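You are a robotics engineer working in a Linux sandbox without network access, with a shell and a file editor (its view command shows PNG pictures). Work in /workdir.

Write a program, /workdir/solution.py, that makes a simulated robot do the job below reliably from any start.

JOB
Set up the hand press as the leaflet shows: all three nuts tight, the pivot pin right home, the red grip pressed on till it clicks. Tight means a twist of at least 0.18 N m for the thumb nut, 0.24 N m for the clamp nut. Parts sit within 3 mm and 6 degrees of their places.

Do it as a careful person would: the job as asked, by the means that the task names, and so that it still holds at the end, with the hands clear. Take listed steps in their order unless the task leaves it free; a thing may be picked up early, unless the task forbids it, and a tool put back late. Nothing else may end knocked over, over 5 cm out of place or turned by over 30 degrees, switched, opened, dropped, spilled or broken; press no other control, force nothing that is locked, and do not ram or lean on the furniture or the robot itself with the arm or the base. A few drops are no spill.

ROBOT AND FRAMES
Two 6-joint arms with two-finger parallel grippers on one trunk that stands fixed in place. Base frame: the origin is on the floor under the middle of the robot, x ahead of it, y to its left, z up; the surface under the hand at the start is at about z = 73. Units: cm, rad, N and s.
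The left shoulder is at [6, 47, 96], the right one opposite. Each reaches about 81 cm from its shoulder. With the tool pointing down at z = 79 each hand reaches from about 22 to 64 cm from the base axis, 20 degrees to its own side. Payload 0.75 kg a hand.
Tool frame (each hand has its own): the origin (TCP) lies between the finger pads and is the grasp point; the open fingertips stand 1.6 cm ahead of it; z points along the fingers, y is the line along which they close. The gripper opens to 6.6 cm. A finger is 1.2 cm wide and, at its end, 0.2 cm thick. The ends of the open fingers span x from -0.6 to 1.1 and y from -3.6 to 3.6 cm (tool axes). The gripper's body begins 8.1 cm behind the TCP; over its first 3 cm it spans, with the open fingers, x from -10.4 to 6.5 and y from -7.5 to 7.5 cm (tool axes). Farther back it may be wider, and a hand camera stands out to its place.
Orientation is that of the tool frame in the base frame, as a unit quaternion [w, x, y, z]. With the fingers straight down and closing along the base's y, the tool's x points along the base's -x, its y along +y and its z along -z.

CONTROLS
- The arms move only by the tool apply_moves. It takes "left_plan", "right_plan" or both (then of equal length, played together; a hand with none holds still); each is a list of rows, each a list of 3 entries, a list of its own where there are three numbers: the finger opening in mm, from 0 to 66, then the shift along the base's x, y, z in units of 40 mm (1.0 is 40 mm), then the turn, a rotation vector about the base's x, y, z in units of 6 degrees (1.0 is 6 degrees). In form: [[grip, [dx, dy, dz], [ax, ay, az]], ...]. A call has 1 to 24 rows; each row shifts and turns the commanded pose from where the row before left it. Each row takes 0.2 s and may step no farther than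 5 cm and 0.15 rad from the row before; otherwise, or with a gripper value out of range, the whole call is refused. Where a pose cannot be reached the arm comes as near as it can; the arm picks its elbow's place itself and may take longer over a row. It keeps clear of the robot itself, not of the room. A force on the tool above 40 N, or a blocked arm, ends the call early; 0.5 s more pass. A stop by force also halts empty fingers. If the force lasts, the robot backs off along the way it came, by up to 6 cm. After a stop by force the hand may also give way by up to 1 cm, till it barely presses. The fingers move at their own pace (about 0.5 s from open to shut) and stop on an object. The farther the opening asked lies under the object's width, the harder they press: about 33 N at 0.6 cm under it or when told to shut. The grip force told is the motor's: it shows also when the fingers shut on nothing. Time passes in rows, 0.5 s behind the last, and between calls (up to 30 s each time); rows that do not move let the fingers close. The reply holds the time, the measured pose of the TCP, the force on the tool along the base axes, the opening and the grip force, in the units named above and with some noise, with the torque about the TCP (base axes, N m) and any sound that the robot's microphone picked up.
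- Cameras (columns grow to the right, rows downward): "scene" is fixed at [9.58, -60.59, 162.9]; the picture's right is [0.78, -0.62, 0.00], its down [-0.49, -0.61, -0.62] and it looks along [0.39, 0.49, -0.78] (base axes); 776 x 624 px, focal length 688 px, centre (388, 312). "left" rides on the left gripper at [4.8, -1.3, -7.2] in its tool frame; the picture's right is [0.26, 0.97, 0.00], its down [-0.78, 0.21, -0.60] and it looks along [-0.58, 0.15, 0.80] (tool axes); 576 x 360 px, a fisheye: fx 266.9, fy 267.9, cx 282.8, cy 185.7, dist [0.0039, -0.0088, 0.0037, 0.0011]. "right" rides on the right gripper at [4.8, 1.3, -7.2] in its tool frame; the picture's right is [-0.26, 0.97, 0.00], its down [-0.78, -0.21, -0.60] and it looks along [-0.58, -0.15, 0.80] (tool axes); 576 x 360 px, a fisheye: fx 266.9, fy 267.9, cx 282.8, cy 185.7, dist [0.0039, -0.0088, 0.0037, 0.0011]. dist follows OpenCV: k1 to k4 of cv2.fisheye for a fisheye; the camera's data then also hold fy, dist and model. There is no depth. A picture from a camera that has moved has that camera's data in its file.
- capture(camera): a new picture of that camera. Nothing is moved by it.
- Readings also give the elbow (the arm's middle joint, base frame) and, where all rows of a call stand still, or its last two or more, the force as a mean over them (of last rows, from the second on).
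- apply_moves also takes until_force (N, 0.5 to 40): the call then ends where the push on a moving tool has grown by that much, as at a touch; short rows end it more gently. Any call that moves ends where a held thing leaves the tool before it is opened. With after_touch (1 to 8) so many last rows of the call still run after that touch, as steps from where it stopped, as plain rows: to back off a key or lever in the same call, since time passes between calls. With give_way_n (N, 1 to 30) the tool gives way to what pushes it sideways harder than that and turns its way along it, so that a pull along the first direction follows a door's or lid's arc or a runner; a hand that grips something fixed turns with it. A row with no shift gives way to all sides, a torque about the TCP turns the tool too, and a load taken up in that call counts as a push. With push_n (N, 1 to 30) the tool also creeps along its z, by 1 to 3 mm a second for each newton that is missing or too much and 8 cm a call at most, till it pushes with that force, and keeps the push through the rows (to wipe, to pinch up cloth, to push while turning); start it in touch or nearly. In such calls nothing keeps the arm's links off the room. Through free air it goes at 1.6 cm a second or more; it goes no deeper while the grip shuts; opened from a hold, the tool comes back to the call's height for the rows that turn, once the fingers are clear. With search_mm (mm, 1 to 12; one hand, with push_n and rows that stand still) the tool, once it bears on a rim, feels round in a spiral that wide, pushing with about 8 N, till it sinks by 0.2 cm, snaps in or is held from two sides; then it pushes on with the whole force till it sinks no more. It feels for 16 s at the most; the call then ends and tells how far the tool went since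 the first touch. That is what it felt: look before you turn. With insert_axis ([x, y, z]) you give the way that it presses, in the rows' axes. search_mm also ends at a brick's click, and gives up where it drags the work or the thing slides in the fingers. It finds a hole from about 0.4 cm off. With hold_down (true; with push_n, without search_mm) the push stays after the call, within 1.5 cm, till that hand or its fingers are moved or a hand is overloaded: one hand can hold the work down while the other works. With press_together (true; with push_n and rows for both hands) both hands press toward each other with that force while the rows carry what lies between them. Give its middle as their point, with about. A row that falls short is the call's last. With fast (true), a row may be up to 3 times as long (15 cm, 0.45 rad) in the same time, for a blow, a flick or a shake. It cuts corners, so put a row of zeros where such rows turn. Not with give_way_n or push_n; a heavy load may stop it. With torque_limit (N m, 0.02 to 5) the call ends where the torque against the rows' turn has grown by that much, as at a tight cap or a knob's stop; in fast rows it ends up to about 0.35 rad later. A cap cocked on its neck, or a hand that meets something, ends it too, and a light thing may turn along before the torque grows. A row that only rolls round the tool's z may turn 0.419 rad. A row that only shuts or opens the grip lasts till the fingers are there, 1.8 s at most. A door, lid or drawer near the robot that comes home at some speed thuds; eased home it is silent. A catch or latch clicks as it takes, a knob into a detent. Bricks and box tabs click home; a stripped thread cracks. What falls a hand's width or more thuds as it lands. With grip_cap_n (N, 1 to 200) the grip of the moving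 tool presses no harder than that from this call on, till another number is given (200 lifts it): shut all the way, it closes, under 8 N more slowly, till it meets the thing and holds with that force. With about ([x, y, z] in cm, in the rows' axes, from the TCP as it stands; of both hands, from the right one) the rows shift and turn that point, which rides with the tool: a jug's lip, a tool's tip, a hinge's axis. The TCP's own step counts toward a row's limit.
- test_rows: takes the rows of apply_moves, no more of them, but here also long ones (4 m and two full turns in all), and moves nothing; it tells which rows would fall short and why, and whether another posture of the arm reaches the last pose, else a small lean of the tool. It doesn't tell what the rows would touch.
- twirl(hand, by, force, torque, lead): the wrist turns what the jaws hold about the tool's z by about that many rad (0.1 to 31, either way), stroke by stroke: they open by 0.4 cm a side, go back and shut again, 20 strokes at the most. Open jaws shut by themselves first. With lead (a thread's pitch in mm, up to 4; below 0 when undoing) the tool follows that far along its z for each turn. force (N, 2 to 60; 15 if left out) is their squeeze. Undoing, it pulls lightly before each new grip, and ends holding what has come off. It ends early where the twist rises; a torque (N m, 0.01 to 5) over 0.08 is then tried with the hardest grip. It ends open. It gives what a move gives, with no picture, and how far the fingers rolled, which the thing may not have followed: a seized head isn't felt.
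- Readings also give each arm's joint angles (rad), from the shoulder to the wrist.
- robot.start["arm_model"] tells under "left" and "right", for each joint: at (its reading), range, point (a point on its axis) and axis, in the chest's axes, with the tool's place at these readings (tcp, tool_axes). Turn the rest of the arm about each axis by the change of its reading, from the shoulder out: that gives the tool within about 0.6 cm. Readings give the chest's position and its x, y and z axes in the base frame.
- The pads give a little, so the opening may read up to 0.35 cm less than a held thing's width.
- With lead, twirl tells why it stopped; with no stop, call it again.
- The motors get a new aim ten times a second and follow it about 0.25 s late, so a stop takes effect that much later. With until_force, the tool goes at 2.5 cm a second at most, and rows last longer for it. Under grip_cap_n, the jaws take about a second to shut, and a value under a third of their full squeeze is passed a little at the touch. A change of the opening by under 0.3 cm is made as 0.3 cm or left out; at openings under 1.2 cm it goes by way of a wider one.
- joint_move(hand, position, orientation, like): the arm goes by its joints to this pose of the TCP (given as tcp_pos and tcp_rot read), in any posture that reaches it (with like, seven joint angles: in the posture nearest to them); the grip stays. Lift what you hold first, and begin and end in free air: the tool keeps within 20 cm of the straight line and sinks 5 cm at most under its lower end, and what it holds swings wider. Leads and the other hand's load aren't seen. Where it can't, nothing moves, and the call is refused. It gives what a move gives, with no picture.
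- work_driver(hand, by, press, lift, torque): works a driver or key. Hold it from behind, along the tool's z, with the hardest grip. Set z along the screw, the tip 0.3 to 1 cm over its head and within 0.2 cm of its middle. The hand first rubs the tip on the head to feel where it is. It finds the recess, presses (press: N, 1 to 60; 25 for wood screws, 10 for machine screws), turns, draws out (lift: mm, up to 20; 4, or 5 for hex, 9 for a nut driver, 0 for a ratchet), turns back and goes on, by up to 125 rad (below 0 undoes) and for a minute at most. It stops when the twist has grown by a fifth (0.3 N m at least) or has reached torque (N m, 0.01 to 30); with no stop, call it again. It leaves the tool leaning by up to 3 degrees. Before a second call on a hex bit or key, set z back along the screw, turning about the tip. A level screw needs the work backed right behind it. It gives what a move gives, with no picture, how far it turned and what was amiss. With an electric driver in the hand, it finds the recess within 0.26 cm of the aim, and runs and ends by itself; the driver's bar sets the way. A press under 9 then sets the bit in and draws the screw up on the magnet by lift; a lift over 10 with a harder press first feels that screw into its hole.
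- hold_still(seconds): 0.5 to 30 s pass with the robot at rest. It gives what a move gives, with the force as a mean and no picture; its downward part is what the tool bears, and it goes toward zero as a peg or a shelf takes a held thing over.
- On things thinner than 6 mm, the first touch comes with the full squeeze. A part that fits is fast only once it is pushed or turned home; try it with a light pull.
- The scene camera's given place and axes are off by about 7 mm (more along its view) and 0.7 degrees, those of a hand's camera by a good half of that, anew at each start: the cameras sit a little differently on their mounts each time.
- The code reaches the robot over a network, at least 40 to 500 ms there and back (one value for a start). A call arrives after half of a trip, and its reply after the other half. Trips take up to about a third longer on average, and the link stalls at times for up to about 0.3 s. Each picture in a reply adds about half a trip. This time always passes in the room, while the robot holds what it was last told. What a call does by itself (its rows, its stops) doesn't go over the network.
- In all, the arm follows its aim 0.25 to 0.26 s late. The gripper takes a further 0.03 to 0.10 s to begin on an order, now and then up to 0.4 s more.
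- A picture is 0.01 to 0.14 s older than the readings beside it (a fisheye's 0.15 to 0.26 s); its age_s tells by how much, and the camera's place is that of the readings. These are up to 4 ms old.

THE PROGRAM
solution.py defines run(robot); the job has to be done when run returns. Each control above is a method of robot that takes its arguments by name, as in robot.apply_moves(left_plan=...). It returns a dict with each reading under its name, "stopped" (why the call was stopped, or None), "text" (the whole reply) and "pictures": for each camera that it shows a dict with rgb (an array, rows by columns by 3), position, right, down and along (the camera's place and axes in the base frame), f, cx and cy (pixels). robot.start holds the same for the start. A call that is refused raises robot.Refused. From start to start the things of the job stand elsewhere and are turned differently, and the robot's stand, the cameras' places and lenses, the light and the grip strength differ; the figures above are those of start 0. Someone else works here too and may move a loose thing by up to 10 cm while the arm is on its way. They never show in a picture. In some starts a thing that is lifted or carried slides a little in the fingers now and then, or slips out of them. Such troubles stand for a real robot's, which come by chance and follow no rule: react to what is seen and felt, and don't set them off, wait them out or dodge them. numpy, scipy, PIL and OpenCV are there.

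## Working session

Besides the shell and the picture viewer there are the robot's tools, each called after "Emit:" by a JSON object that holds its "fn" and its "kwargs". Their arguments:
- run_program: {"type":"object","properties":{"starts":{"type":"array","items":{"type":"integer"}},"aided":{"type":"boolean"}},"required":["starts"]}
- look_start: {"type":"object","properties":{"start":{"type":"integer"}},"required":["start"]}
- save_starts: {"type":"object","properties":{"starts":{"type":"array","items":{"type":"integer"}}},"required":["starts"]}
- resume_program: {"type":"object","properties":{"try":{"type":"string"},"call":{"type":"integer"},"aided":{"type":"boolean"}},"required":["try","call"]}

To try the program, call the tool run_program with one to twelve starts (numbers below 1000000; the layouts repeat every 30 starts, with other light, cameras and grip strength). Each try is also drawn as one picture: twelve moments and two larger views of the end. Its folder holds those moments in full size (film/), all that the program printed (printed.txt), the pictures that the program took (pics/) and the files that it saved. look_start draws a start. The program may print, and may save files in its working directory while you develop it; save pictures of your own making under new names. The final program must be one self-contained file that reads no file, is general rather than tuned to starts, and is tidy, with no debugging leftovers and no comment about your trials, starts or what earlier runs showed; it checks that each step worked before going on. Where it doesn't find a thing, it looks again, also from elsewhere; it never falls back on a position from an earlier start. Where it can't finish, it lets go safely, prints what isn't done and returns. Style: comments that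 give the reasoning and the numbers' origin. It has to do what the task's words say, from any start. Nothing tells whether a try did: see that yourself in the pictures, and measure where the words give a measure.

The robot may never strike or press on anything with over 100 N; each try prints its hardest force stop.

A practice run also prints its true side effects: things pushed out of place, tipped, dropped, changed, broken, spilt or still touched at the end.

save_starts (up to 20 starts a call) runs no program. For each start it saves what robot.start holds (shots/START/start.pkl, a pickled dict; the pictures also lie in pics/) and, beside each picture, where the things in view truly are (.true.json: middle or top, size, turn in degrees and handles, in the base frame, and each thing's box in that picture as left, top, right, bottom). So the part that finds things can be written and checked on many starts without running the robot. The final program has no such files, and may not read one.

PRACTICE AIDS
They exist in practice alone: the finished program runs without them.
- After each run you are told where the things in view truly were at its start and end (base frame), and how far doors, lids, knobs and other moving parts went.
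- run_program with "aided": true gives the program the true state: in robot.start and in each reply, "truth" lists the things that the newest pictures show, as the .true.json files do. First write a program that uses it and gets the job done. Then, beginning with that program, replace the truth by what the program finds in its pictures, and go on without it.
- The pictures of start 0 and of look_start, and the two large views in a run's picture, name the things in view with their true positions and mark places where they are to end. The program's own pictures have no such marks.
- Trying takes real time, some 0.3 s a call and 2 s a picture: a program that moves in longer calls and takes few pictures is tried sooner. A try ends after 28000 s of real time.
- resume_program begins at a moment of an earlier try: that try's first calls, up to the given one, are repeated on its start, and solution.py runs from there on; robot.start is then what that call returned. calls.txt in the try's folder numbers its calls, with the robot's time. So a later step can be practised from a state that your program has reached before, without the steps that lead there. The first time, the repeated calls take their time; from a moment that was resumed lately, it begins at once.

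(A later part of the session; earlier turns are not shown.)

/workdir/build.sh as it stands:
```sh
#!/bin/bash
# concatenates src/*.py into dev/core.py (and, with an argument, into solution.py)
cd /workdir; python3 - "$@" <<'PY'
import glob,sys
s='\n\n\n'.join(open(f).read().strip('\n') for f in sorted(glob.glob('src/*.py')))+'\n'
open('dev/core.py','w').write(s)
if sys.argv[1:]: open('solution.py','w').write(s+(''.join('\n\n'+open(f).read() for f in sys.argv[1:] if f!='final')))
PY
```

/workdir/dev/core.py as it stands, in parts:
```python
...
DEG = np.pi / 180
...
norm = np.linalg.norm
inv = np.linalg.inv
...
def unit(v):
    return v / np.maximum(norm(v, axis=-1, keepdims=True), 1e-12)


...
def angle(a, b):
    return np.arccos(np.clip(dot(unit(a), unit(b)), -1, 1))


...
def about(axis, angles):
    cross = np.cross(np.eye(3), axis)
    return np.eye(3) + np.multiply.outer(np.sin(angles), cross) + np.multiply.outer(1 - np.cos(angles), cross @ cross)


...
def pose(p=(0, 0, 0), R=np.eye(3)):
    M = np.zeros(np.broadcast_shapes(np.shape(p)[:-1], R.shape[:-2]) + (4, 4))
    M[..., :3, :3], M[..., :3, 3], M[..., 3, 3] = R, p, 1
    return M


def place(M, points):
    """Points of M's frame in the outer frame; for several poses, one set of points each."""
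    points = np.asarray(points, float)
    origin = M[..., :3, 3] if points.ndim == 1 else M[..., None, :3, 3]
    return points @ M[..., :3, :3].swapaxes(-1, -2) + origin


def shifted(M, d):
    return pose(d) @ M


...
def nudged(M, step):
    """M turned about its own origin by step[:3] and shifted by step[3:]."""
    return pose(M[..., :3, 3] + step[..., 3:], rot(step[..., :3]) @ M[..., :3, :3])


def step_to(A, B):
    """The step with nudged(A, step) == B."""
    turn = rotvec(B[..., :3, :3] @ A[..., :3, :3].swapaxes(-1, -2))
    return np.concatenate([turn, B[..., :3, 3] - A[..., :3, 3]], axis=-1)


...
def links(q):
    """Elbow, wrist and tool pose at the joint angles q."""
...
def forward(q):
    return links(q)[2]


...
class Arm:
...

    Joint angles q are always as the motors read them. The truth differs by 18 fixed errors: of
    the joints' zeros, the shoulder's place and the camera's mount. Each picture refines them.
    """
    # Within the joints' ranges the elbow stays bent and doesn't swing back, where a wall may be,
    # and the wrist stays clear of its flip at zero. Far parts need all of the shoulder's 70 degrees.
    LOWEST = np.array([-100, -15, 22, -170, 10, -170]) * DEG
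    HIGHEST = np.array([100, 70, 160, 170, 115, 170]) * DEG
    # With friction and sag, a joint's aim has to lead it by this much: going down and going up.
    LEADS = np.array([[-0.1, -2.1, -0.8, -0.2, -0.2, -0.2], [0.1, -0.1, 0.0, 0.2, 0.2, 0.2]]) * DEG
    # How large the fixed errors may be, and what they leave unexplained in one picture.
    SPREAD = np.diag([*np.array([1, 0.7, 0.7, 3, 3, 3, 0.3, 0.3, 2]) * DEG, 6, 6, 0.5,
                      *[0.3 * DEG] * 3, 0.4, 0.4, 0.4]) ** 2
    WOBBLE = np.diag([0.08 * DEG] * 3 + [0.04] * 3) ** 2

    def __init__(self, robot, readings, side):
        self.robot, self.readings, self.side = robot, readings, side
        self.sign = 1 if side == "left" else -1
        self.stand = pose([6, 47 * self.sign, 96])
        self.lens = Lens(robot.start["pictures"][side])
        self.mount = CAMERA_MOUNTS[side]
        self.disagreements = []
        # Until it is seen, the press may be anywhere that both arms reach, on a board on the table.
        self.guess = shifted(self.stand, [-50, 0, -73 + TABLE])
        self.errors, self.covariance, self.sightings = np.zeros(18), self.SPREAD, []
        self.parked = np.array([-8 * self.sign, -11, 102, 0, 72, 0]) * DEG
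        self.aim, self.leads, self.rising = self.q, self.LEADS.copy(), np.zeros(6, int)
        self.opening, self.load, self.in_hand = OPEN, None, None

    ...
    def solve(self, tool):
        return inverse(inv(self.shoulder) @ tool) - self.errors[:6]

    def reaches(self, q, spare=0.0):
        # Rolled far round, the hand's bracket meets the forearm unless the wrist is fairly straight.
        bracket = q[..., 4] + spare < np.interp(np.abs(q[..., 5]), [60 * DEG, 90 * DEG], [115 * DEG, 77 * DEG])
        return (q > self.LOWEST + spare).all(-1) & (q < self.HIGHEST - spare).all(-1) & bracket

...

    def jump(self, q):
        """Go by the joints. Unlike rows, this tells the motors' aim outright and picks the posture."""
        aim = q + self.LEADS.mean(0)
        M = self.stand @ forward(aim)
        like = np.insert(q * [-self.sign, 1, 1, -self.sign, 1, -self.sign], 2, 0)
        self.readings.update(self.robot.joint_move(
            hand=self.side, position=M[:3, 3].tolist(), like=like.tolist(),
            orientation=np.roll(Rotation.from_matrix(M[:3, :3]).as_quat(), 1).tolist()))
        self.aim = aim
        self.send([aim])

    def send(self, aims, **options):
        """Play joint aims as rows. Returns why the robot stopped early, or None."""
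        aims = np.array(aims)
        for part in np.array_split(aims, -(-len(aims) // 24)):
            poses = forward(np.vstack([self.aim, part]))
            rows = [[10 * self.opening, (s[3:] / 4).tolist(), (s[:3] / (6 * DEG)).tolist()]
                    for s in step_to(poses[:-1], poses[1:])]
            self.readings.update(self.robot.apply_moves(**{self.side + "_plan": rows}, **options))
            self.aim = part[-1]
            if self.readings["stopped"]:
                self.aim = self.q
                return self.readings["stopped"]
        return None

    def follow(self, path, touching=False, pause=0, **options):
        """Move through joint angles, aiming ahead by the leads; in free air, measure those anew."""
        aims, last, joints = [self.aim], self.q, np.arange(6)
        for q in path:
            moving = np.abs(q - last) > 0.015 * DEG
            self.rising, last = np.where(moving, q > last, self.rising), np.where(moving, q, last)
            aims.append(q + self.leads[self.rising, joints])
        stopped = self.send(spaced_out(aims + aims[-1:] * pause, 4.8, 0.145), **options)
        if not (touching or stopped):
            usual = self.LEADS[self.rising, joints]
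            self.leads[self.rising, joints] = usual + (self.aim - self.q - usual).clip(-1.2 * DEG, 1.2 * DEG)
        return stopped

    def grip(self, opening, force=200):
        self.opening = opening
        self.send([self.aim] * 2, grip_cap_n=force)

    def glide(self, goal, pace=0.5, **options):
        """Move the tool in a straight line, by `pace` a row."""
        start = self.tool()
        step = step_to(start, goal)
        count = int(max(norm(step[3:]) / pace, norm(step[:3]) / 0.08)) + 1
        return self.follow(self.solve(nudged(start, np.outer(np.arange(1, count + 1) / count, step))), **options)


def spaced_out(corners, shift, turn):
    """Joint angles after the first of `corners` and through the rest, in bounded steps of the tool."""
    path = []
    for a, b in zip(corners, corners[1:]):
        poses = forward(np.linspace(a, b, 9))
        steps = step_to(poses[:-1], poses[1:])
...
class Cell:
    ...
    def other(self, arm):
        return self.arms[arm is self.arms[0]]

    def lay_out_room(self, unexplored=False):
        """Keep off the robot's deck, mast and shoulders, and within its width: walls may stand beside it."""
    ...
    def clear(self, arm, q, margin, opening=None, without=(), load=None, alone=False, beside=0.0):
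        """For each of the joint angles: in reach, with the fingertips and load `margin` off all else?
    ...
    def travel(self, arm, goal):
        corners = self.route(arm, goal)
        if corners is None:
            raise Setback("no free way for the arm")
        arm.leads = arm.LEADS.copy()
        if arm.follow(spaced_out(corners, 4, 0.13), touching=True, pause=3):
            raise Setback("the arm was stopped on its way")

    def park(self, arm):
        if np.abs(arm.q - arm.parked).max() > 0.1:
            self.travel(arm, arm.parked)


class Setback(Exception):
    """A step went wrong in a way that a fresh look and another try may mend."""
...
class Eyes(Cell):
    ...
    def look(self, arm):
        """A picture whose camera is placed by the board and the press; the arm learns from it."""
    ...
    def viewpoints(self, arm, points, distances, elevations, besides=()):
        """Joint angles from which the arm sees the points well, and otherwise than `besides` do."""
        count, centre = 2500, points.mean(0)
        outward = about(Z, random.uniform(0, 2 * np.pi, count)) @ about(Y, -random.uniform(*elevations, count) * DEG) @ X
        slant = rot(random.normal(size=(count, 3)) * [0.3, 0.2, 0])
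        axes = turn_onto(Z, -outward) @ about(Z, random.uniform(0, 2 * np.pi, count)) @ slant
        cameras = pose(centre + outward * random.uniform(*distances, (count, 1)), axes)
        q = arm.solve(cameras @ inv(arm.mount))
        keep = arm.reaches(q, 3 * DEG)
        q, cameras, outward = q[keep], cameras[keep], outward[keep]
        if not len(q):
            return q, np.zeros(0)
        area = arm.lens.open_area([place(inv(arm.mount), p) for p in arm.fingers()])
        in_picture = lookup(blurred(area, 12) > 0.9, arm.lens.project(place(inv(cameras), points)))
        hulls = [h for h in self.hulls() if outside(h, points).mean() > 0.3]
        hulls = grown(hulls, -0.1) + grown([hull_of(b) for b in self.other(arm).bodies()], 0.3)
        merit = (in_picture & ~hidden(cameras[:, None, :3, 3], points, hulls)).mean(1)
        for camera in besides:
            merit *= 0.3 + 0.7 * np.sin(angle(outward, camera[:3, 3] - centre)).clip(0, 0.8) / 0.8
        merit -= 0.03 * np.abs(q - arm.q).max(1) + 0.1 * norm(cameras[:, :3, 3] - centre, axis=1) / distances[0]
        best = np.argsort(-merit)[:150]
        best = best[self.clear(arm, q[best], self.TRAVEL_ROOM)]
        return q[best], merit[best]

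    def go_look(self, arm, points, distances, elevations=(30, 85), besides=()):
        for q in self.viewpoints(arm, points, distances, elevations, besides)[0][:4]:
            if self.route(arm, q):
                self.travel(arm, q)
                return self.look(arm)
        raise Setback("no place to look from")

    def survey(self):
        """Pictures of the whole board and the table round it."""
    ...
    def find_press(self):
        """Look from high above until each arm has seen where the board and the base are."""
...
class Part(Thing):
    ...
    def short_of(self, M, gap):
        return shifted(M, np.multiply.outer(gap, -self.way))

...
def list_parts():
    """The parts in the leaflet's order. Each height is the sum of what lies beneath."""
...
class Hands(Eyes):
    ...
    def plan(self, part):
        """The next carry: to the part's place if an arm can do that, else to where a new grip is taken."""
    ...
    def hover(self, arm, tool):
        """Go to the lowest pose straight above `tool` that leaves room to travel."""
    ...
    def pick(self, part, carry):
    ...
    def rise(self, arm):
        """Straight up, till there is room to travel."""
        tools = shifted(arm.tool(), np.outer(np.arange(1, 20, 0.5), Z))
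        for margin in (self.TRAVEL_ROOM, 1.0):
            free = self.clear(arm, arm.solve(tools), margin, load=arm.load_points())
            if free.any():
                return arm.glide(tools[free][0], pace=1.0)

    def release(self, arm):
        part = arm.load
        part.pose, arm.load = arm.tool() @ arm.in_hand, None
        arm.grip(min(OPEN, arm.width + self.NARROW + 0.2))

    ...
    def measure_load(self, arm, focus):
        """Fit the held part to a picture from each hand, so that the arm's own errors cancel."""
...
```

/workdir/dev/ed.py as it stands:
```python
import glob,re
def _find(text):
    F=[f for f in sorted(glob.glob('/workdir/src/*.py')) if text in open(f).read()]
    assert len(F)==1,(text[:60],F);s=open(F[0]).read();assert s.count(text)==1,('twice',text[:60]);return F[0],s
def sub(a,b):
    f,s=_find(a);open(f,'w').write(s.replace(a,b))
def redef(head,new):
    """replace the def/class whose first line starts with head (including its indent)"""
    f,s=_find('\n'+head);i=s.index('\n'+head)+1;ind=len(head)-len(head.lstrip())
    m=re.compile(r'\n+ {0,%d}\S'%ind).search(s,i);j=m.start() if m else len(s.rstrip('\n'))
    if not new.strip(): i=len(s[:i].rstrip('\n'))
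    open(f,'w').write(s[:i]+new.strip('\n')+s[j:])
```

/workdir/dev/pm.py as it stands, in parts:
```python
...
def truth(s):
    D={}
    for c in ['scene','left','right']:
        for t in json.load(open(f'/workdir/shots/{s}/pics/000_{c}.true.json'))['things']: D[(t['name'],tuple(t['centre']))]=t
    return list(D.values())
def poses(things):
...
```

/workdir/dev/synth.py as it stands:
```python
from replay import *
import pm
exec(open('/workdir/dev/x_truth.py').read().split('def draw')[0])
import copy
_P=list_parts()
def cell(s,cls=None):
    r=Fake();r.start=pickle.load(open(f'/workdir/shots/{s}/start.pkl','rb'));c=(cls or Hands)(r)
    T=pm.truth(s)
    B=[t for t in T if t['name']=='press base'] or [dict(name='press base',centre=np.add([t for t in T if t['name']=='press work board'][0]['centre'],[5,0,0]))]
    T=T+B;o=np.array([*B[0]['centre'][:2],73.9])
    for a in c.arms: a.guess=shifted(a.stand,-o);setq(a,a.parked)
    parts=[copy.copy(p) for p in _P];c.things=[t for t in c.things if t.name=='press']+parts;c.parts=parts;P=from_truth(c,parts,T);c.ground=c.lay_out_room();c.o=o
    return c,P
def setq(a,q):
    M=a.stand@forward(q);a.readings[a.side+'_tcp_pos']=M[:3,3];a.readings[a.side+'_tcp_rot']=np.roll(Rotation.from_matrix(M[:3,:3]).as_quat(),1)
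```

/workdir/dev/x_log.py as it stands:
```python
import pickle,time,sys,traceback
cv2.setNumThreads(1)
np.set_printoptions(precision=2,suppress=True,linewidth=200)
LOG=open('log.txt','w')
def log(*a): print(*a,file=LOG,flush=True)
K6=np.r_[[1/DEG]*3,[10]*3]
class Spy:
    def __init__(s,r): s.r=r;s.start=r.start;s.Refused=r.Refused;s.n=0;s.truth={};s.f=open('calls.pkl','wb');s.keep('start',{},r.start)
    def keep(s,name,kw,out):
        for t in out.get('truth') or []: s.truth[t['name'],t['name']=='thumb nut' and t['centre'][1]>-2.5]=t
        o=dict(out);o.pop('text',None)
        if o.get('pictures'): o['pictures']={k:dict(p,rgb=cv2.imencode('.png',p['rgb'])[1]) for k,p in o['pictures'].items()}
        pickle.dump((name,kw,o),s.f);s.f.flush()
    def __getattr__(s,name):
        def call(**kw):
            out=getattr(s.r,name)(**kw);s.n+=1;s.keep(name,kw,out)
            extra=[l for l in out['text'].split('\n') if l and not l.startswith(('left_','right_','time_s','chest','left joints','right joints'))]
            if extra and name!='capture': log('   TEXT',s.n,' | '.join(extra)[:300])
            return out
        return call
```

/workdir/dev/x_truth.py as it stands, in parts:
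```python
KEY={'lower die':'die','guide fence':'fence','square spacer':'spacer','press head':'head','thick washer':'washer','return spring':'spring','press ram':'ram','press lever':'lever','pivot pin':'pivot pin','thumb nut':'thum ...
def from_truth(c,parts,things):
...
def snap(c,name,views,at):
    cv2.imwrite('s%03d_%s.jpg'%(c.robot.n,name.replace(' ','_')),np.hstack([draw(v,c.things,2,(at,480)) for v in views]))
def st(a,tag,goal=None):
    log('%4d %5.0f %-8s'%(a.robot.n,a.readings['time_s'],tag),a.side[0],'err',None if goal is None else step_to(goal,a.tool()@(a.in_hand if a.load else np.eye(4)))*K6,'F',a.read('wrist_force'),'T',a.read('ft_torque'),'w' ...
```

View /workdir/start0/pics/000_scene.png

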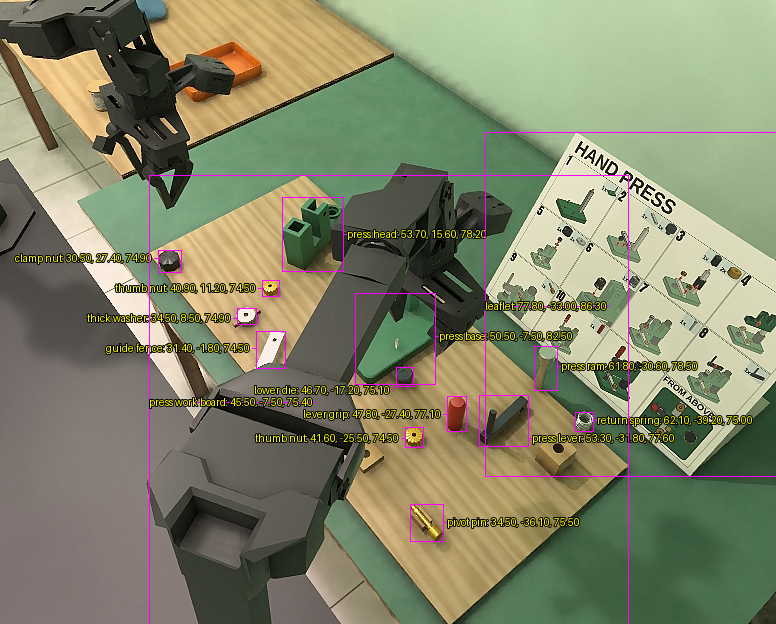

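```bash
cd /workdir && ls runs runs/017* runs/016_start0; ./lg runs/017_start*/log.txt | cut -c1-260; cat shots/0/pics/*scene*.true.json | head -c 5000
```

```text
runs:
003_start0
004_start0
005_start0
005_start1
005_start2
006_start1
007_start1
008_start0
009_start2
010_start2
011_start18
011_start5
012_start31
012_start35
012_start36
012_start37
012_start40
012_start41
012_start43
012_start48
012_start51
012_start52
012_start55
012_start58
013_start0
013_start2
013_start3
014_start7
015_start7
016_start0
016_start4
017_start0
017_start4

runs/016_start0:
calls.pkl
calls.txt
film
film.png
log.txt
pics
printed.txt
s046_fence.jpg
solution.py

runs/017_start0:
calls.pkl
calls.txt
film
film.png
log.txt
pics
printed.txt
solution.py
sweep.pkl

runs/017_start4:
calls.pkl
calls.txt
film
film.png
log.txt
pics
printed.txt
solution.py
measured 0.86 [-0.59 0.72 0.18 0.01 0.31 -0.81]
 50 96 g0.90 r err [0.09 0.05 -0.04 2.16 0.07 7.22] F [12.1 14.9 -4.5] T [-0.16 0.16 0.] w 2.46 27.8 lag [0.15 -2.62 -0.14 -0.24 0.06 0.24] 
 51 97 g0.60 r err [-0.32 0.1 -0.09 0.9 -0.87 4.81] F [-6.5 -7.7 1.7] T [0.23 -0.13 0.04] w 2.46 27.9 lag [0.1 -0.63 -0.1 0. -0.2 -0.02] 
 52 98 g0.30 r err [0.2 0.1 -0.14 0.67 0.71 4.03] F [-0.3 2.1 3.2] T [-0.24 0.13 -0.04] w 2.46 28.1 lag [-0.13 -0.47 -0.23 -0.11 -0.13 -0.02] 
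 TEXT 53 the right tool went since the first touch: [-0.09, -0.09, -0.97] | stopped in row 3 (right hand): it sank and bears again, or is held from two sides; the commanded pose is now the measured one
 53 103 search r err [0.99 -0.36 -0.08 0.57 0.8 -11.38] F [-1.1 -1.4 1.] T [-0.15 0.02 -0.02] w 2.46 28.3 lag [0. 0. 0. 0. 0. 0.] stopped in row 3 (right hand): it sank and bears again, or is held from two sides; the commanded pose is now the measured one
 54 104 up r err [1.68 -0.94 -0.06 2.82 3.77 2.9] F [-0.6 -1.5 -6.6] T [0.22 -0.04 -0.03] w 2.46 28.3 lag [-0.02 -2.76 0.22 0.03 -0.56 0.01] 
measured 0.87 [0.63 3.87 -0.29 1.38 -0.16 -1.14]
 62 117 g0.90 r err [-0.09 0.17 -0.17 0.31 1.27 5.12] F [12.6 16.4 -5.4] T [-0.25 0.13 -0.03] w 2.46 28.2 lag [-0.09 -3.12 0.14 0.07 -0.55 -0.18] 
 63 118 g0.60 r err [-0.03 -0.08 0.05 0.37 1.48 6.51] F [12.8 15.5 -6.6] T [-0.19 0.14 -0.01] w 2.46 28.2 lag [0.15 -3.1 0.19 0.08 -0.6 -0.15] 
 64 119 g0.30 r err [-0.08 0.05 -0.11 -1.46 1.53 2.31] F [1. 0.6 3.1] T [-0.28 0.15 -0.01] w 2.46 28.0 lag [0. -0.53 -0.03 0.31 -0.53 -0.44] 
 TEXT 65 the right tool went since the first touch: [-0.01, -0.12, -1.0] | stopped in row 3 (right hand): it sank and bears again, or is held from two sides; the commanded pose is now the measured one
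 65 124 search r err [0.95 -0.82 -0.26 0.24 1.07 -11.14] F [-1.7 -3.5 1.9] T [0.06 -0.13 0.04] w 2.46 27.9 lag [0. 0. 0. 0. 0. 0.] stopped in row 3 (right hand): it sank and bears again, or is held from two sides; the commanded pose is now the measured one
 66 125 up r err [1.59 -1.56 -0.29 2.97 3.19 4.14] F [0.7 -0.3 -7.4] T [0.01 0.03 0.] w 2.46 28.2 lag [0.01 -2.53 -0.03 0.3 -0.49 -0.17] 
measured 0.88 [0.09 4.44 0.03 1.4 -0.23 -0.91]
 75 142 g0.90 r err [0.1 -0.2 0.45 -0.49 -0.42 10.97] F [11. 12.6 -5.7] T [-0.16 0.14 -0.01] w 2.46 28.2 lag [0.18 -2.85 -0.18 -0.53 -0.3 0.68] 
 76 143 g0.60 r err [-0.06 -0.32 -0.27 -0.24 0.76 6.2] F [-10.2 -14.6 1.6] T [0.25 -0.11 0.03] w 2.46 27.1 lag [0.07 -0.7 -0.51 0.52 -0.33 -0.42] 
 77 144 g0.30 r err [0.1 -0.29 0.03 -0.74 1.07 4.53] F [0.3 0.7 3.1] T [-0.16 0.14 -0.02] w 2.46 27.8 lag [-0.12 -0.67 -0.02 0.45 -0.27 -0.33] 
 TEXT 78 the right tool went since the first touch: [-0.03, -0.03, -0.9] | stopped in row 3 (right hand): it sank and bears again, or is held from two sides; the commanded pose is now the measured one
 78 149 search r err [1.21 -0.96 -0.33 0.9 0.93 -11.18] F [2.3 3.3 1.9] T [-0.25 0.13 0.01] w 2.46 27.1 lag [0. 0. 0. 0. 0. 0.] stopped in row 3 (right hand): it sank and bears again, or is held from two sides; the commanded pose is now the measured one
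 79 150 up r err [1.51 -1.5 -0.38 2.41 2.46 -0.] F [1.8 2.5 -8.8] T [0.14 -0.05 -0.04] w 2.46 28.2 lag [-0.08 -2.89 -0. 0.68 -0.56 -0.59] 
measured 0.89 [-0.12 5.7 -0.01 1.45 0.37 -1.42]
 86 158 g0.90 r err [-0.23 0.46 -0.18 -0.28 -2.19 7.71] F [10.4 14.5 -7.] T [-0.18 0.15 -0.05] w 2.46 27.8 lag [-0.09 -3.01 0.26 0.04 -0.81 -0.18] 
 87 159 g0.60 r err [0.19 -0.36 -0.02 0.38 -1.51 6.5] F [3.6 3.6 2.5] T [-0.19 0.19 -0.05] w 2.46 27.8 lag [0.03 -0.39 -0.07 0.82 -0.23 -0.88] 
 88 160 g0.30 r err [-0.25 0.07 0.28 -1.35 -2.86 0.61] F [-9.5 -11.8 2.9] T [0.12 -0.18 0.01] w 2.46 28.0 lag [-0.08 -0.42 -0.98 0.04 -0.08 0.16] 
 TEXT 89 the right tool went since the first touch: [0.11, 0.12, -0.89] | stopped in row 3 (right hand): it sank and bears again, or is held from two sides; the commanded pose is now the measured one
 89 163 search r err [0.53 0.02 0.37 0.6 0.73 -10.84] F [3.1 5. 2.1] T [-0.29 0.17 -0.04] w 2.46 28.2 lag [0. 0. 0. 0. 0. 0.] stopped in row 3 (right hand): it sank and bears again, or is held from two sides; the commanded pose is now the measured one
 90 164 up r err [1.28 -0.98 0.38 3.32 3.87 6.76] F [0.3 0.1 -5.9] T [-0.08 0.08 -0.01] w 2.46 27.9 lag [-0.1 -2.26 -0.11 1.18 -0.43 -1.] 
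{"time_s": 0.0, "things": [{"name": "lower die", "centre": [46.7, -17.2, 75.1], "size": [2.6, 2.6, 2.5], "yaw": 100.0, "tilt": 0, "foot_top_z": [73.9, 76.4], "box": [396, 367, 413, 386]}, {"name": "guide fence", "centre": [31.4, -1.8, 74.5], "size": [13.2, 2.2, 1.2], "yaw": 38.0, "tilt": 0, "foot_top_z": [73.9, 75.1], "box": [256, 331, 285, 368]}, {"name": "square spacer", "centre": [54.0, 5.8, 76.6], "size": [3.2, 3.2, 5.5], "yaw": -37.0, "tilt": 0, "foot_top_z": [73.9, 79.4]}, {"name": "press head", "centre": [53.7, 15.6, 78.2], "size": [3.6, 14.3, 8.6], "yaw": 112.0, "tilt": 0, "foot_top_z": [73.9, 82.5], "box": [282, 197, 343, 271]}, {"name": "thick washer", "centre": [34.5, 8.5, 74.9], "size": [3.0, 3.0, 0.4], "yaw": -90.0, "tilt": 0, "foot_top_z": [74.7, 75.1], "box": [237, 308, 256, 324]}, {"name": "return spring", "centre": [62.1, -39.2, 75.0], "size": [2.2, 2.1, 2.2], "yaw": 162.0, "tilt": 0, "foot_top_z": [73.9, 76.1], "box": [575, 412, 593, 431]}, {"name": "press ram", "centre": [61.8, -30.6, 78.5], "size": [2.4, 2.4, 9.2], "yaw": -141.0, "tilt": 0, "foot_top_z": [73.9, 83.1], "box": [534, 346, 557, 390]}, {"name": "press lever", "centre": [53.3, -31.8, 77.6], "size": [1.4, 9.0, 7.5], "yaw": -85.0, "tilt": 0, "foot_top_z": [73.9, 81.4], "box": [479, 395, 528, 446]}, {"name": "pivot pin", "centre": [34.5, -36.1, 75.5], "size": [1.6, 1.6, 5.5], "yaw": -44.0, "tilt": 90, "foot_top_z": [74.7, 76.3], "box": [410, 504, 443, 541]}, {"name": "thumb nut", "centre": [40.9, 11.2, 74.5], "size": [2.5, 2.4, 1.3], "yaw": 126.0, "tilt": 0, "foot_top_z": [73.9, 75.2], "box": [262, 280, 279, 296]}, {"name": "thumb nut", "centre": [41.6, -25.5, 74.5], "size": [2.5, 2.4, 1.3], "yaw": 13.0, "tilt": 0, "foot_top_z": [73.9, 75.2], "box": [405, 427, 423, 447]}, {"name": "clamp nut",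 "centre": [30.5, 27.4, 74.9], "size": [3.5, 3.5, 2.0], "yaw": -167.0, "tilt": 0, "foot_top_z": [73.9, 75.9], "box": [158, 250, 181, 272]}, {"name": "lever grip", "centre": [47.8, -27.4, 77.1], "size": [2.4, 2.4, 6.4], "yaw": 4.0, "tilt": 0, "foot_top_z": [73.9, 80.3], "box": [447, 396, 466, 431]}, {"name": "press base", "centre": [50.5, -7.5, 82.5], "size": [14.0, 17.0, 17.2], "yaw": -90.0, "tilt": 0, "foot_top_z": [73.9, 91.1], "box": [355, 293, 435, 384]}, {"name": "press work board", "centre": [45.5, -7.5, 75.4], "size": [80.0, 33.5, 4.9], "yaw": -90.0, "tilt": 0, "foot_top_z": [73.0, 77.9], "box": [149, 175, 628, 624]}, {"name": "leaflet", "centre": [77.8, -33.0, 86.3], "size": [42.0, 19.3, 26.5], "yaw": -91.0, "tilt": 0, "foot_top_z": [73.0, 99.5], "box": [485, 132, 776, 476]}]}
```

```bash
cd /workdir && ./py - <<'E'
from ed import *
sub('''    # With friction and sag, a joint's aim has to lead it by this much: going down and going up.
    LEADS = np.array([[-0.1, -2.1, -0.8, -0.2, -0.2, -0.2], [0.1, -0.1, 0.0, 0.2, 0.2, 0.2]]) * DEG
''','')
sub('''        self.aim, self.leads, self.rising = self.q, self.LEADS.copy(), np.zeros(6, int)
''','''        self.aim = self.planned = self.q
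        self.rising, self.trim = np.zeros(6), np.zeros(6)
''')
redef('    def jump(','''
    def leads(self, q, rising):
        """How far the motors' aim must lead the joints against friction and sag, as measured in free air."""
        reach = norm(links(q)[1][:2])
        down = np.array([-0.14, 0.15 - 0.0586 * reach, -0.8, -0.2, -0.2, -0.2])
        up = np.array([0.14, np.interp(reach, [40, 54, 58], [0, -0.4, -0.8]), 0.06, 0.16, 0.16, 0.16])
        return (down + rising * (up - down)) * DEG

    def jump(self, q):
        """Go by the joints. Unlike rows, this tells the motors' aim outright and picks the posture."""
        aim = q + self.leads(q, 0.5)
        M = self.stand @ forward(aim)
        like = np.insert(q * [-self.sign, 1, 1, -self.sign, 1, -self.sign], 2, 0)
        self.readings.update(self.robot.joint_move(
            hand=self.side, position=M[:3, 3].tolist(), like=like.tolist(),
            orientation=np.roll(Rotation.from_matrix(M[:3, :3]).as_quat(), 1).tolist()))
        self.aim, self.planned = aim, q
        self.send([aim])
''')
sub('''                self.aim = self.q
                return self.readings''','''                self.aim = self.planned = self.q
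                return self.readings''')
redef('    def follow(','''
    def follow(self, path, touching=False, pause=0, **options):
        """Move through joint angles. In free air, part of the miss at the end trims the next move."""
        aims, last = [self.aim], self.planned
        for q in path:
            moving = np.abs(q - last) > 0.015 * DEG
            self.rising, last = np.where(moving, q > last, self.rising), np.where(moving, q, last)
            aims.append(q + self.trim + self.leads(q, self.rising))
        self.planned = path[-1]
        stopped = self.send(spaced_out(aims + aims[-1:] * pause, 4.8, 0.145), **options)
        if not (touching or stopped):
            self.trim = (self.trim + 0.6 * (self.planned - self.q)).clip(-3 * DEG, 3 * DEG)
        return stopped
''')
redef('    def glide(','''
    def glide(self, goal, pace=0.5, **options):
        """Move the tool in a straight line, by `pace` a row."""
        start = self.tool(self.planned)
        step = step_to(start, goal)
        count = int(max(norm(step[3:]) / pace, norm(step[:3]) / 0.08)) + 1
        return self.follow(self.solve(nudged(start, np.outer(np.arange(1, count + 1) / count, step))), **options)

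    def push(self, way, force, rows=3, **options):
        """Let the robot press along `way`, which has another direction in its own readings."""
        axis = unit(step_to(forward(self.q), forward(self.solve(shifted(self.tool(), 0.5 * way))))[3:])
        return self.send([self.aim] * rows, push_n=force, insert_axis=axis.tolist(), **options)
''')
sub('''        arm.leads = arm.LEADS.copy()
''','''        arm.planned, arm.trim = arm.q, np.zeros(6)
''')
sub('''        best = np.argsort(-merit)[:150]
        best = best[self.clear(arm, q[best], self.TRAVEL_ROOM)]
        return q[best], merit[best]
''','''        for best in np.array_split(np.argsort(-merit), len(q) // 40 + 1):
            yield from q[best[self.clear(arm, q[best], self.TRAVEL_ROOM)]]
''')
sub('''            return q, np.zeros(0)
''','''            return
''')
sub('''        for q in self.viewpoints(arm, points, distances, elevations, besides)[0][:4]:''','''        for q in itertools.islice(self.viewpoints(arm, points, distances, elevations, besides), 5):''')
sub('''"""Joint angles from which the arm sees the points well, and otherwise than `besides` do."""''','''"""Joint angles from which the arm sees the points, best first; unlike the cameras `besides` is good."""''')
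E
cat > src/k_fit.py <<'E'
# ---------------------------------------------------------------- fitting the parts

class Fitter(Hands):
    def set_down(self, part, carry):
        arm = carry.arm
        tool = carry.end @ inv(arm.in_hand)
        self.hover(arm, tool)
        for height in (1.5, 0.6):
            arm.glide(shifted(tool, height * Z))
        arm.glide(shifted(tool, -0.25 * Z), pace=0.2, touching=True)
        self.release(arm)
        part.pose = carry.end
        self.rise(arm)

    def stroke(self, arm, part, M, grasps, merits=0.0):
        """The longest clockwise sweep round a nut at M: the grasp's number and the nut's poses."""
        turns = M @ pose(R=about(Z, np.arange(0, -360, -6) * DEG))
        q = arm.solve((turns[:, None] @ grasps).reshape(-1, 4, 4))
        good = arm.reaches(q, 3 * DEG)
        good[good] = self.clear(arm, q[good], 0.2, part.widths[0] + self.NARROW, [part], alone=True, beside=0.6)
        q, good = q.reshape(len(turns), -1, 6), good.reshape(len(turns), -1)
        good &= np.roll(good, 1, 0) & (np.abs(q - np.roll(q, 1, 0)).max(2) < 20 * DEG)
        runs = np.zeros(good.shape, int)
        for i in np.arange(2 * len(turns)) % len(turns):
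            runs[i] = np.minimum(runs[i - 1] + 1, 22) * good[i]
        end, grasp = np.unravel_index((np.log(runs + 0.1) + merits).argmax(), runs.shape)
        return grasp, turns[np.arange(end - runs[end, grasp], end + 1)]
E
cat > dev/x_all.py <<'E'
def truth_of(c,name):
    base=c.robot.truth['press base',False];o=np.array([*base['centre'][:2],73.9])
    return [(np.array(t['centre'])-o,t['yaw'],t['tilt'],np.array(t['foot_top_z'])-73.9) for t in c.robot.last_truth if KEY.get(t['name']) and name.endswith(KEY[t['name']])]
def present(c,p,carry):
    a=carry.arm;top=p.standoff
    at=lambda gap:p.short_of(carry.end,gap)@inv(a.in_hand)
    c.hover(a,at(top));a.glide(at(top));before=a.in_hand
    focus=place(p.short_of(carry.end,p.entry+.5),p.shape.points)
    views,e=c.measure_load(a,focus);snap(c,p.name,views,focus.mean(0))
    log('measured',[v.support for v in views],e.support,step_to(before,a.in_hand)*K6)
    c.park(c.other(a))
    E=p.short_of(carry.end,p.entry)
    for g in (0.9,0.6,0.3): a.glide(at(p.entry+g),pace=.2);st(a,'g%.2f'%g,E)
    return at,E
def fetch(c,p):
    while True:
        t=time.process_time();carry=c.plan(p)
        a=carry.arm;log('=====',p.name,a.side,carry.final,carry.width,'tilt',angle((carry.end@carry.grasp)[:3,2],-Z)/DEG,'cpu',time.process_time()-t)
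        c.park(c.other(a));c.pick(p,carry);st(a,'picked')
        if carry.final: return carry
        c.set_down(p,carry)
def begin(robot):
    c=Fitter(Spy(robot));c.find_press();V=c.survey()
    parts=list_parts();c.things+=parts;P=from_truth(c,parts,list(c.robot.truth.values()));c.ground=c.lay_out_room()
    return c,P
def plain(c,p):
    carry=fetch(c,p);a=carry.arm;at,E=present(c,p,carry)
    for k in range(3):
        a.push(p.way,5,search_mm=4);st(a,'search',carry.end)
        if (carry.end-a.tool()@a.in_hand)[:3,3]@p.way<p.slide+.3: break
    else: raise Setback('not in')
    c.release(a);c.rise(a);p.pose=p.goal
def nut(c,p,n=40):
    carry=fetch(c,p);a=carry.arm
    _,T=c.stroke(a,p,carry.end if carry.end[2,2]>0 else p.goal,(inv(carry.end if carry.end[2,2]>0 else p.goal)@carry.end@carry.grasp)[None]);log('first stroke',len(T))
    G=inv(carry.end if carry.end[2,2]>0 else p.goal)@carry.end
    carry.end=T[0]@G
    at,E=present(c,p,carry)
    a.push(p.way,4,search_mm=3);st(a,'search',E)
    v=c.look(a);snap(c,'on',[v],E[:3,3]);log(truth_of(c,p.name))
    h=(a.tool()@a.in_hand-carry.end)[2,3]
    a.follow(a.solve(shifted(T@G@inv(a.in_hand),Z*(h-.15))),touching=True);st(a,'turned',shifted(T[-1]@G,Z*p.entry))
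    v=c.look(a);snap(c,'turned',[v],E[:3,3]);log(truth_of(c,p.name))
    c.release(a);c.rise(a)
    v=c.look(a);snap(c,'released',[v],E[:3,3]);log(truth_of(c,p.name))
    g,T=c.stroke(a,p,p.goal,p.grasps,.5*p.merits);G=p.grasps[g];log('strokes',len(T),'tilt',angle(G[:3,2],-Z)/DEG,G[:3,3],a.solve(T[[0,-1]]@G)/DEG)
    a.opening=p.widths[0]+1.1;c.hover(a,shifted(T[0]@G,h*Z));a.glide(shifted(T[0]@G,(h+.6)*Z))
    tight=0
    for k in range(n):
        a.glide(shifted(T[0]@G,h*Z));a.grip(0);st(a,'grip',T[0]@G)
        s=a.follow(a.solve(shifted(T@G,Z*h)),touching=True,torque_limit=.3+.2*tight);st(a,'turn',T[-1]@G)
        tight+=bool(s)
        a.grip(p.widths[0]+1.1)
        if k%3==0 or s:
            v=c.look(a);tr=truth_of(c,p.name);log(tr)
            tr=min(tr,key=lambda t:norm(t[0]-p.goal[:3,3]));h=tr[3][0]-p.goal[2,3]
            if norm((tr[0]-p.goal[:3,3])[:2])>.4: raise Setback('nut off')
        if tight>=4: break
        i=np.abs(a.solve(shifted(T@G,Z*h))-a.q).sum(1).argmin()
        a.follow(a.solve(shifted(T[i::-1]@G,Z*(h+.5))))
    c.rise(a);p.pose=p.goal
E
cat > dev/x_nut.py <<'E'
def run(robot):
    c,P=begin(robot)
    try:
        plain(c,P['fence'])
        nut(c,P['right thumb nut'])
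    except Setback as e: log('SETBACK',e)
E
sed -i "s/        for t in out.get('truth') or \[\]:/        s.last_truth=out.get('truth') or getattr(s,'last_truth',[])\n&/" dev/x_log.py
./build.sh dev/x_log.py dev/x_truth.py dev/x_all.py dev/x_nut.py && ./py - <<'E'
from synth import *
for s in (0,2,3,4,8,9):
    c,P=cell(s,Fitter);out='%d %s'%(s,c.o[:2])
    for p in c.parts:
        p.pose=p.goal
        if 'nut' in p.name:
            out+=' |'
            for a in c.arms:
                g,T=c.stroke(a,p,p.goal,p.grasps,.5*p.merits);out+=' %s %d@%.0f'%(a.side[0],6*(len(T)-1),angle(p.grasps[g][:3,2],-Z)/DEG)
    print(out)
E
```

```text
0 [50.5 -7.5] | l 96@36 r 78@36 | l 12@48 r 132@24 | l 48@54 r 126@42
2 [45.5 -7.5] | l 132@36 r 84@24 | l 30@42 r 132@24 | l 72@48 r 132@36
3 [55.5 -2.5] | l 102@36 r 48@42 | l 18@48 r 132@36 | l 48@54 r 66@48
4 [50.5  2.5] | l 132@24 r 42@42 | l 54@36 r 132@24 | l 108@48 r 78@48
8 [50.5 -7.5] | l 96@36 r 78@36 | l 12@48 r 132@24 | l 48@54 r 126@42
9 [50.5  2.5] | l 132@24 r 42@42 | l 54@36 r 132@24 | l 108@48 r 78@48
```

Emit:
{"fn": "run_program", "kwargs": {"starts": [0,2], "aided": true}}

```text
start 0: the program ran to its end; ended at 854 s after 331 calls; force stops 1, the hardest at 40 N; side effects: none; picture: runs/018_start0/film.png
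truly, at the start (base frame, cm): lower die middle [46.7, -17.2, 75.1], turned 100.0 degrees; guide fence middle [31.4, -1.8, 74.5], turned 38.0 degrees; square spacer middle [54.0, 5.8, 76.6], turned -37.0 degrees; press head middle [53.7, 15.6, 78.2], turned 112.0 degrees; thick washer middle [34.5, 8.5, 74.9], turned -90.0 degrees; return spring middle [62.1, -39.2, 75.0], turned 162.0 degrees; press ram middle [61.8, -30.6, 78.5], turned -141.0 degrees; press lever middle [53.3, -31.8, 77.6], turned -85.0 degrees; pivot pin middle [34.5, -36.1, 75.5], turned -44.0 degrees; thumb nut middle [40.9, 11.2, 74.5], turned 126.0 degrees; thumb nut middle [41.6, -25.5, 74.5], turned 13.0 degrees; clamp nut middle [30.5, 27.4, 74.9], turned -167.0 degrees; lever grip middle [47.8, -27.4, 77.1], turned 4.0 degrees; press base middle [50.5, -7.5, 82.5], turned -90.0 degrees; press work board middle [45.5, -7.5, 75.4], turned -90.0 degrees; leaflet middle [77.8, -33.0, 86.3], turned -91.0 degrees
truly, at the end (base frame, cm): lower die middle [46.8, -17.1, 75.1], turned 100.0 degrees; guide fence middle [50.7, -4.1, 76.5], turned 89.0 degrees; square spacer middle [54.1, 5.9, 76.6], turned -36.0 degrees; press head middle [53.8, 15.8, 78.2], turned 112.0 degrees; thick washer middle [34.6, 8.6, 74.9], turned -90.0 degrees; return spring middle [62.2, -39.1, 75.0], turned 162.0 degrees; press ram middle [61.9, -30.5, 78.5], turned -141.0 degrees; press lever middle [53.4, -31.6, 77.6], turned -85.0 degrees; pivot pin middle [34.6, -36.0, 75.5], turned -37.0 degrees; thumb nut middle [41.0, 11.3, 74.5], turned 126.0 degrees; thumb nut middle [50.6, -9.2, 77.7], turned 55.0 degrees; clamp nut middle [30.6, 27.5, 74.9], turned -167.0 degrees; lever grip middle [47.9, -27.3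, 77.1], turned 4.0 degrees; press base middle [52.1, -4.2, 82.5], turned -91.0 degrees; press work board middle [45.6, -7.4, 75.4], turned -90.0 degrees; leaflet middle [77.8, -33.0, 86.3], turned -91.0 degrees

start 2: the program ran to its end; ended at 114 s after 59 calls; force stops 0; side effects: none; picture: runs/018_start2/film.png
truly, at the start (base frame, cm): lower die middle [42.0, -48.9, 74.2], turned 176.0 degrees; guide fence middle [31.4, -4.1, 74.5], turned 97.0 degrees; square spacer middle [49.3, 10.8, 76.6], turned -13.0 degrees; press head middle [50.4, 25.5, 78.2], turned -157.0 degrees; thick washer middle [29.5, 8.5, 74.9], turned -90.0 degrees; return spring middle [52.6, -17.5, 75.0], turned 82.0 degrees; press ram middle [56.7, -24.3, 78.5], turned -79.0 degrees; press lever middle [48.3, -31.8, 77.6], turned -85.0 degrees; pivot pin middle [29.5, -36.1, 75.5], turned -44.0 degrees; thumb nut middle [44.0, 4.1, 74.5], turned 33.0 degrees; thumb nut middle [42.7, -19.7, 74.5], turned -106.0 degrees; clamp nut middle [34.0, 16.8, 74.9], turned -31.0 degrees; lever grip middle [36.4, -27.0, 77.1], turned -139.0 degrees; press base middle [45.5, -7.5, 82.5], turned -90.0 degrees; press work board middle [40.5, -7.5, 75.4], turned -90.0 degrees
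truly, at the end (base frame, cm): lower die middle [42.0, -48.9, 74.2], turned 176.0 degrees; guide fence middle [44.1, -7.4, 76.5], turned 90.0 degrees; square spacer middle [49.3, 10.8, 76.6], turned -13.0 degrees; press head middle [50.4, 25.5, 78.2], turned -157.0 degrees; thick washer middle [29.5, 8.5, 74.9], turned -90.0 degrees; return spring middle [52.6, -17.5, 75.0], turned 82.0 degrees; press ram middle [56.7, -24.3, 78.5], turned -79.0 degrees; press lever middle [48.3, -31.8, 77.6], turned -85.0 degrees; pivot pin middle [29.5, -36.1, 75.5], turned -36.0 degrees; thumb nut middle [44.0, 4.1, 74.5], turned 33.0 degrees; thumb nut middle [34.1, -19.6, 74.5], turned -100.0 degrees; clamp nut middle [34.0, 16.8, 74.9], turned -31.0 degrees; lever grip middle [36.4, -27.0, 77.1], turned -139.0 degrees; press work board middle [40.5, -7.5, 75.4], turned -90.0 degrees; press base middle [45.5, -7.5, 82.5], turned -90.0 degrees; leaflet middle [73.6, -35.8, 86.3], turned -82.0 degrees
```

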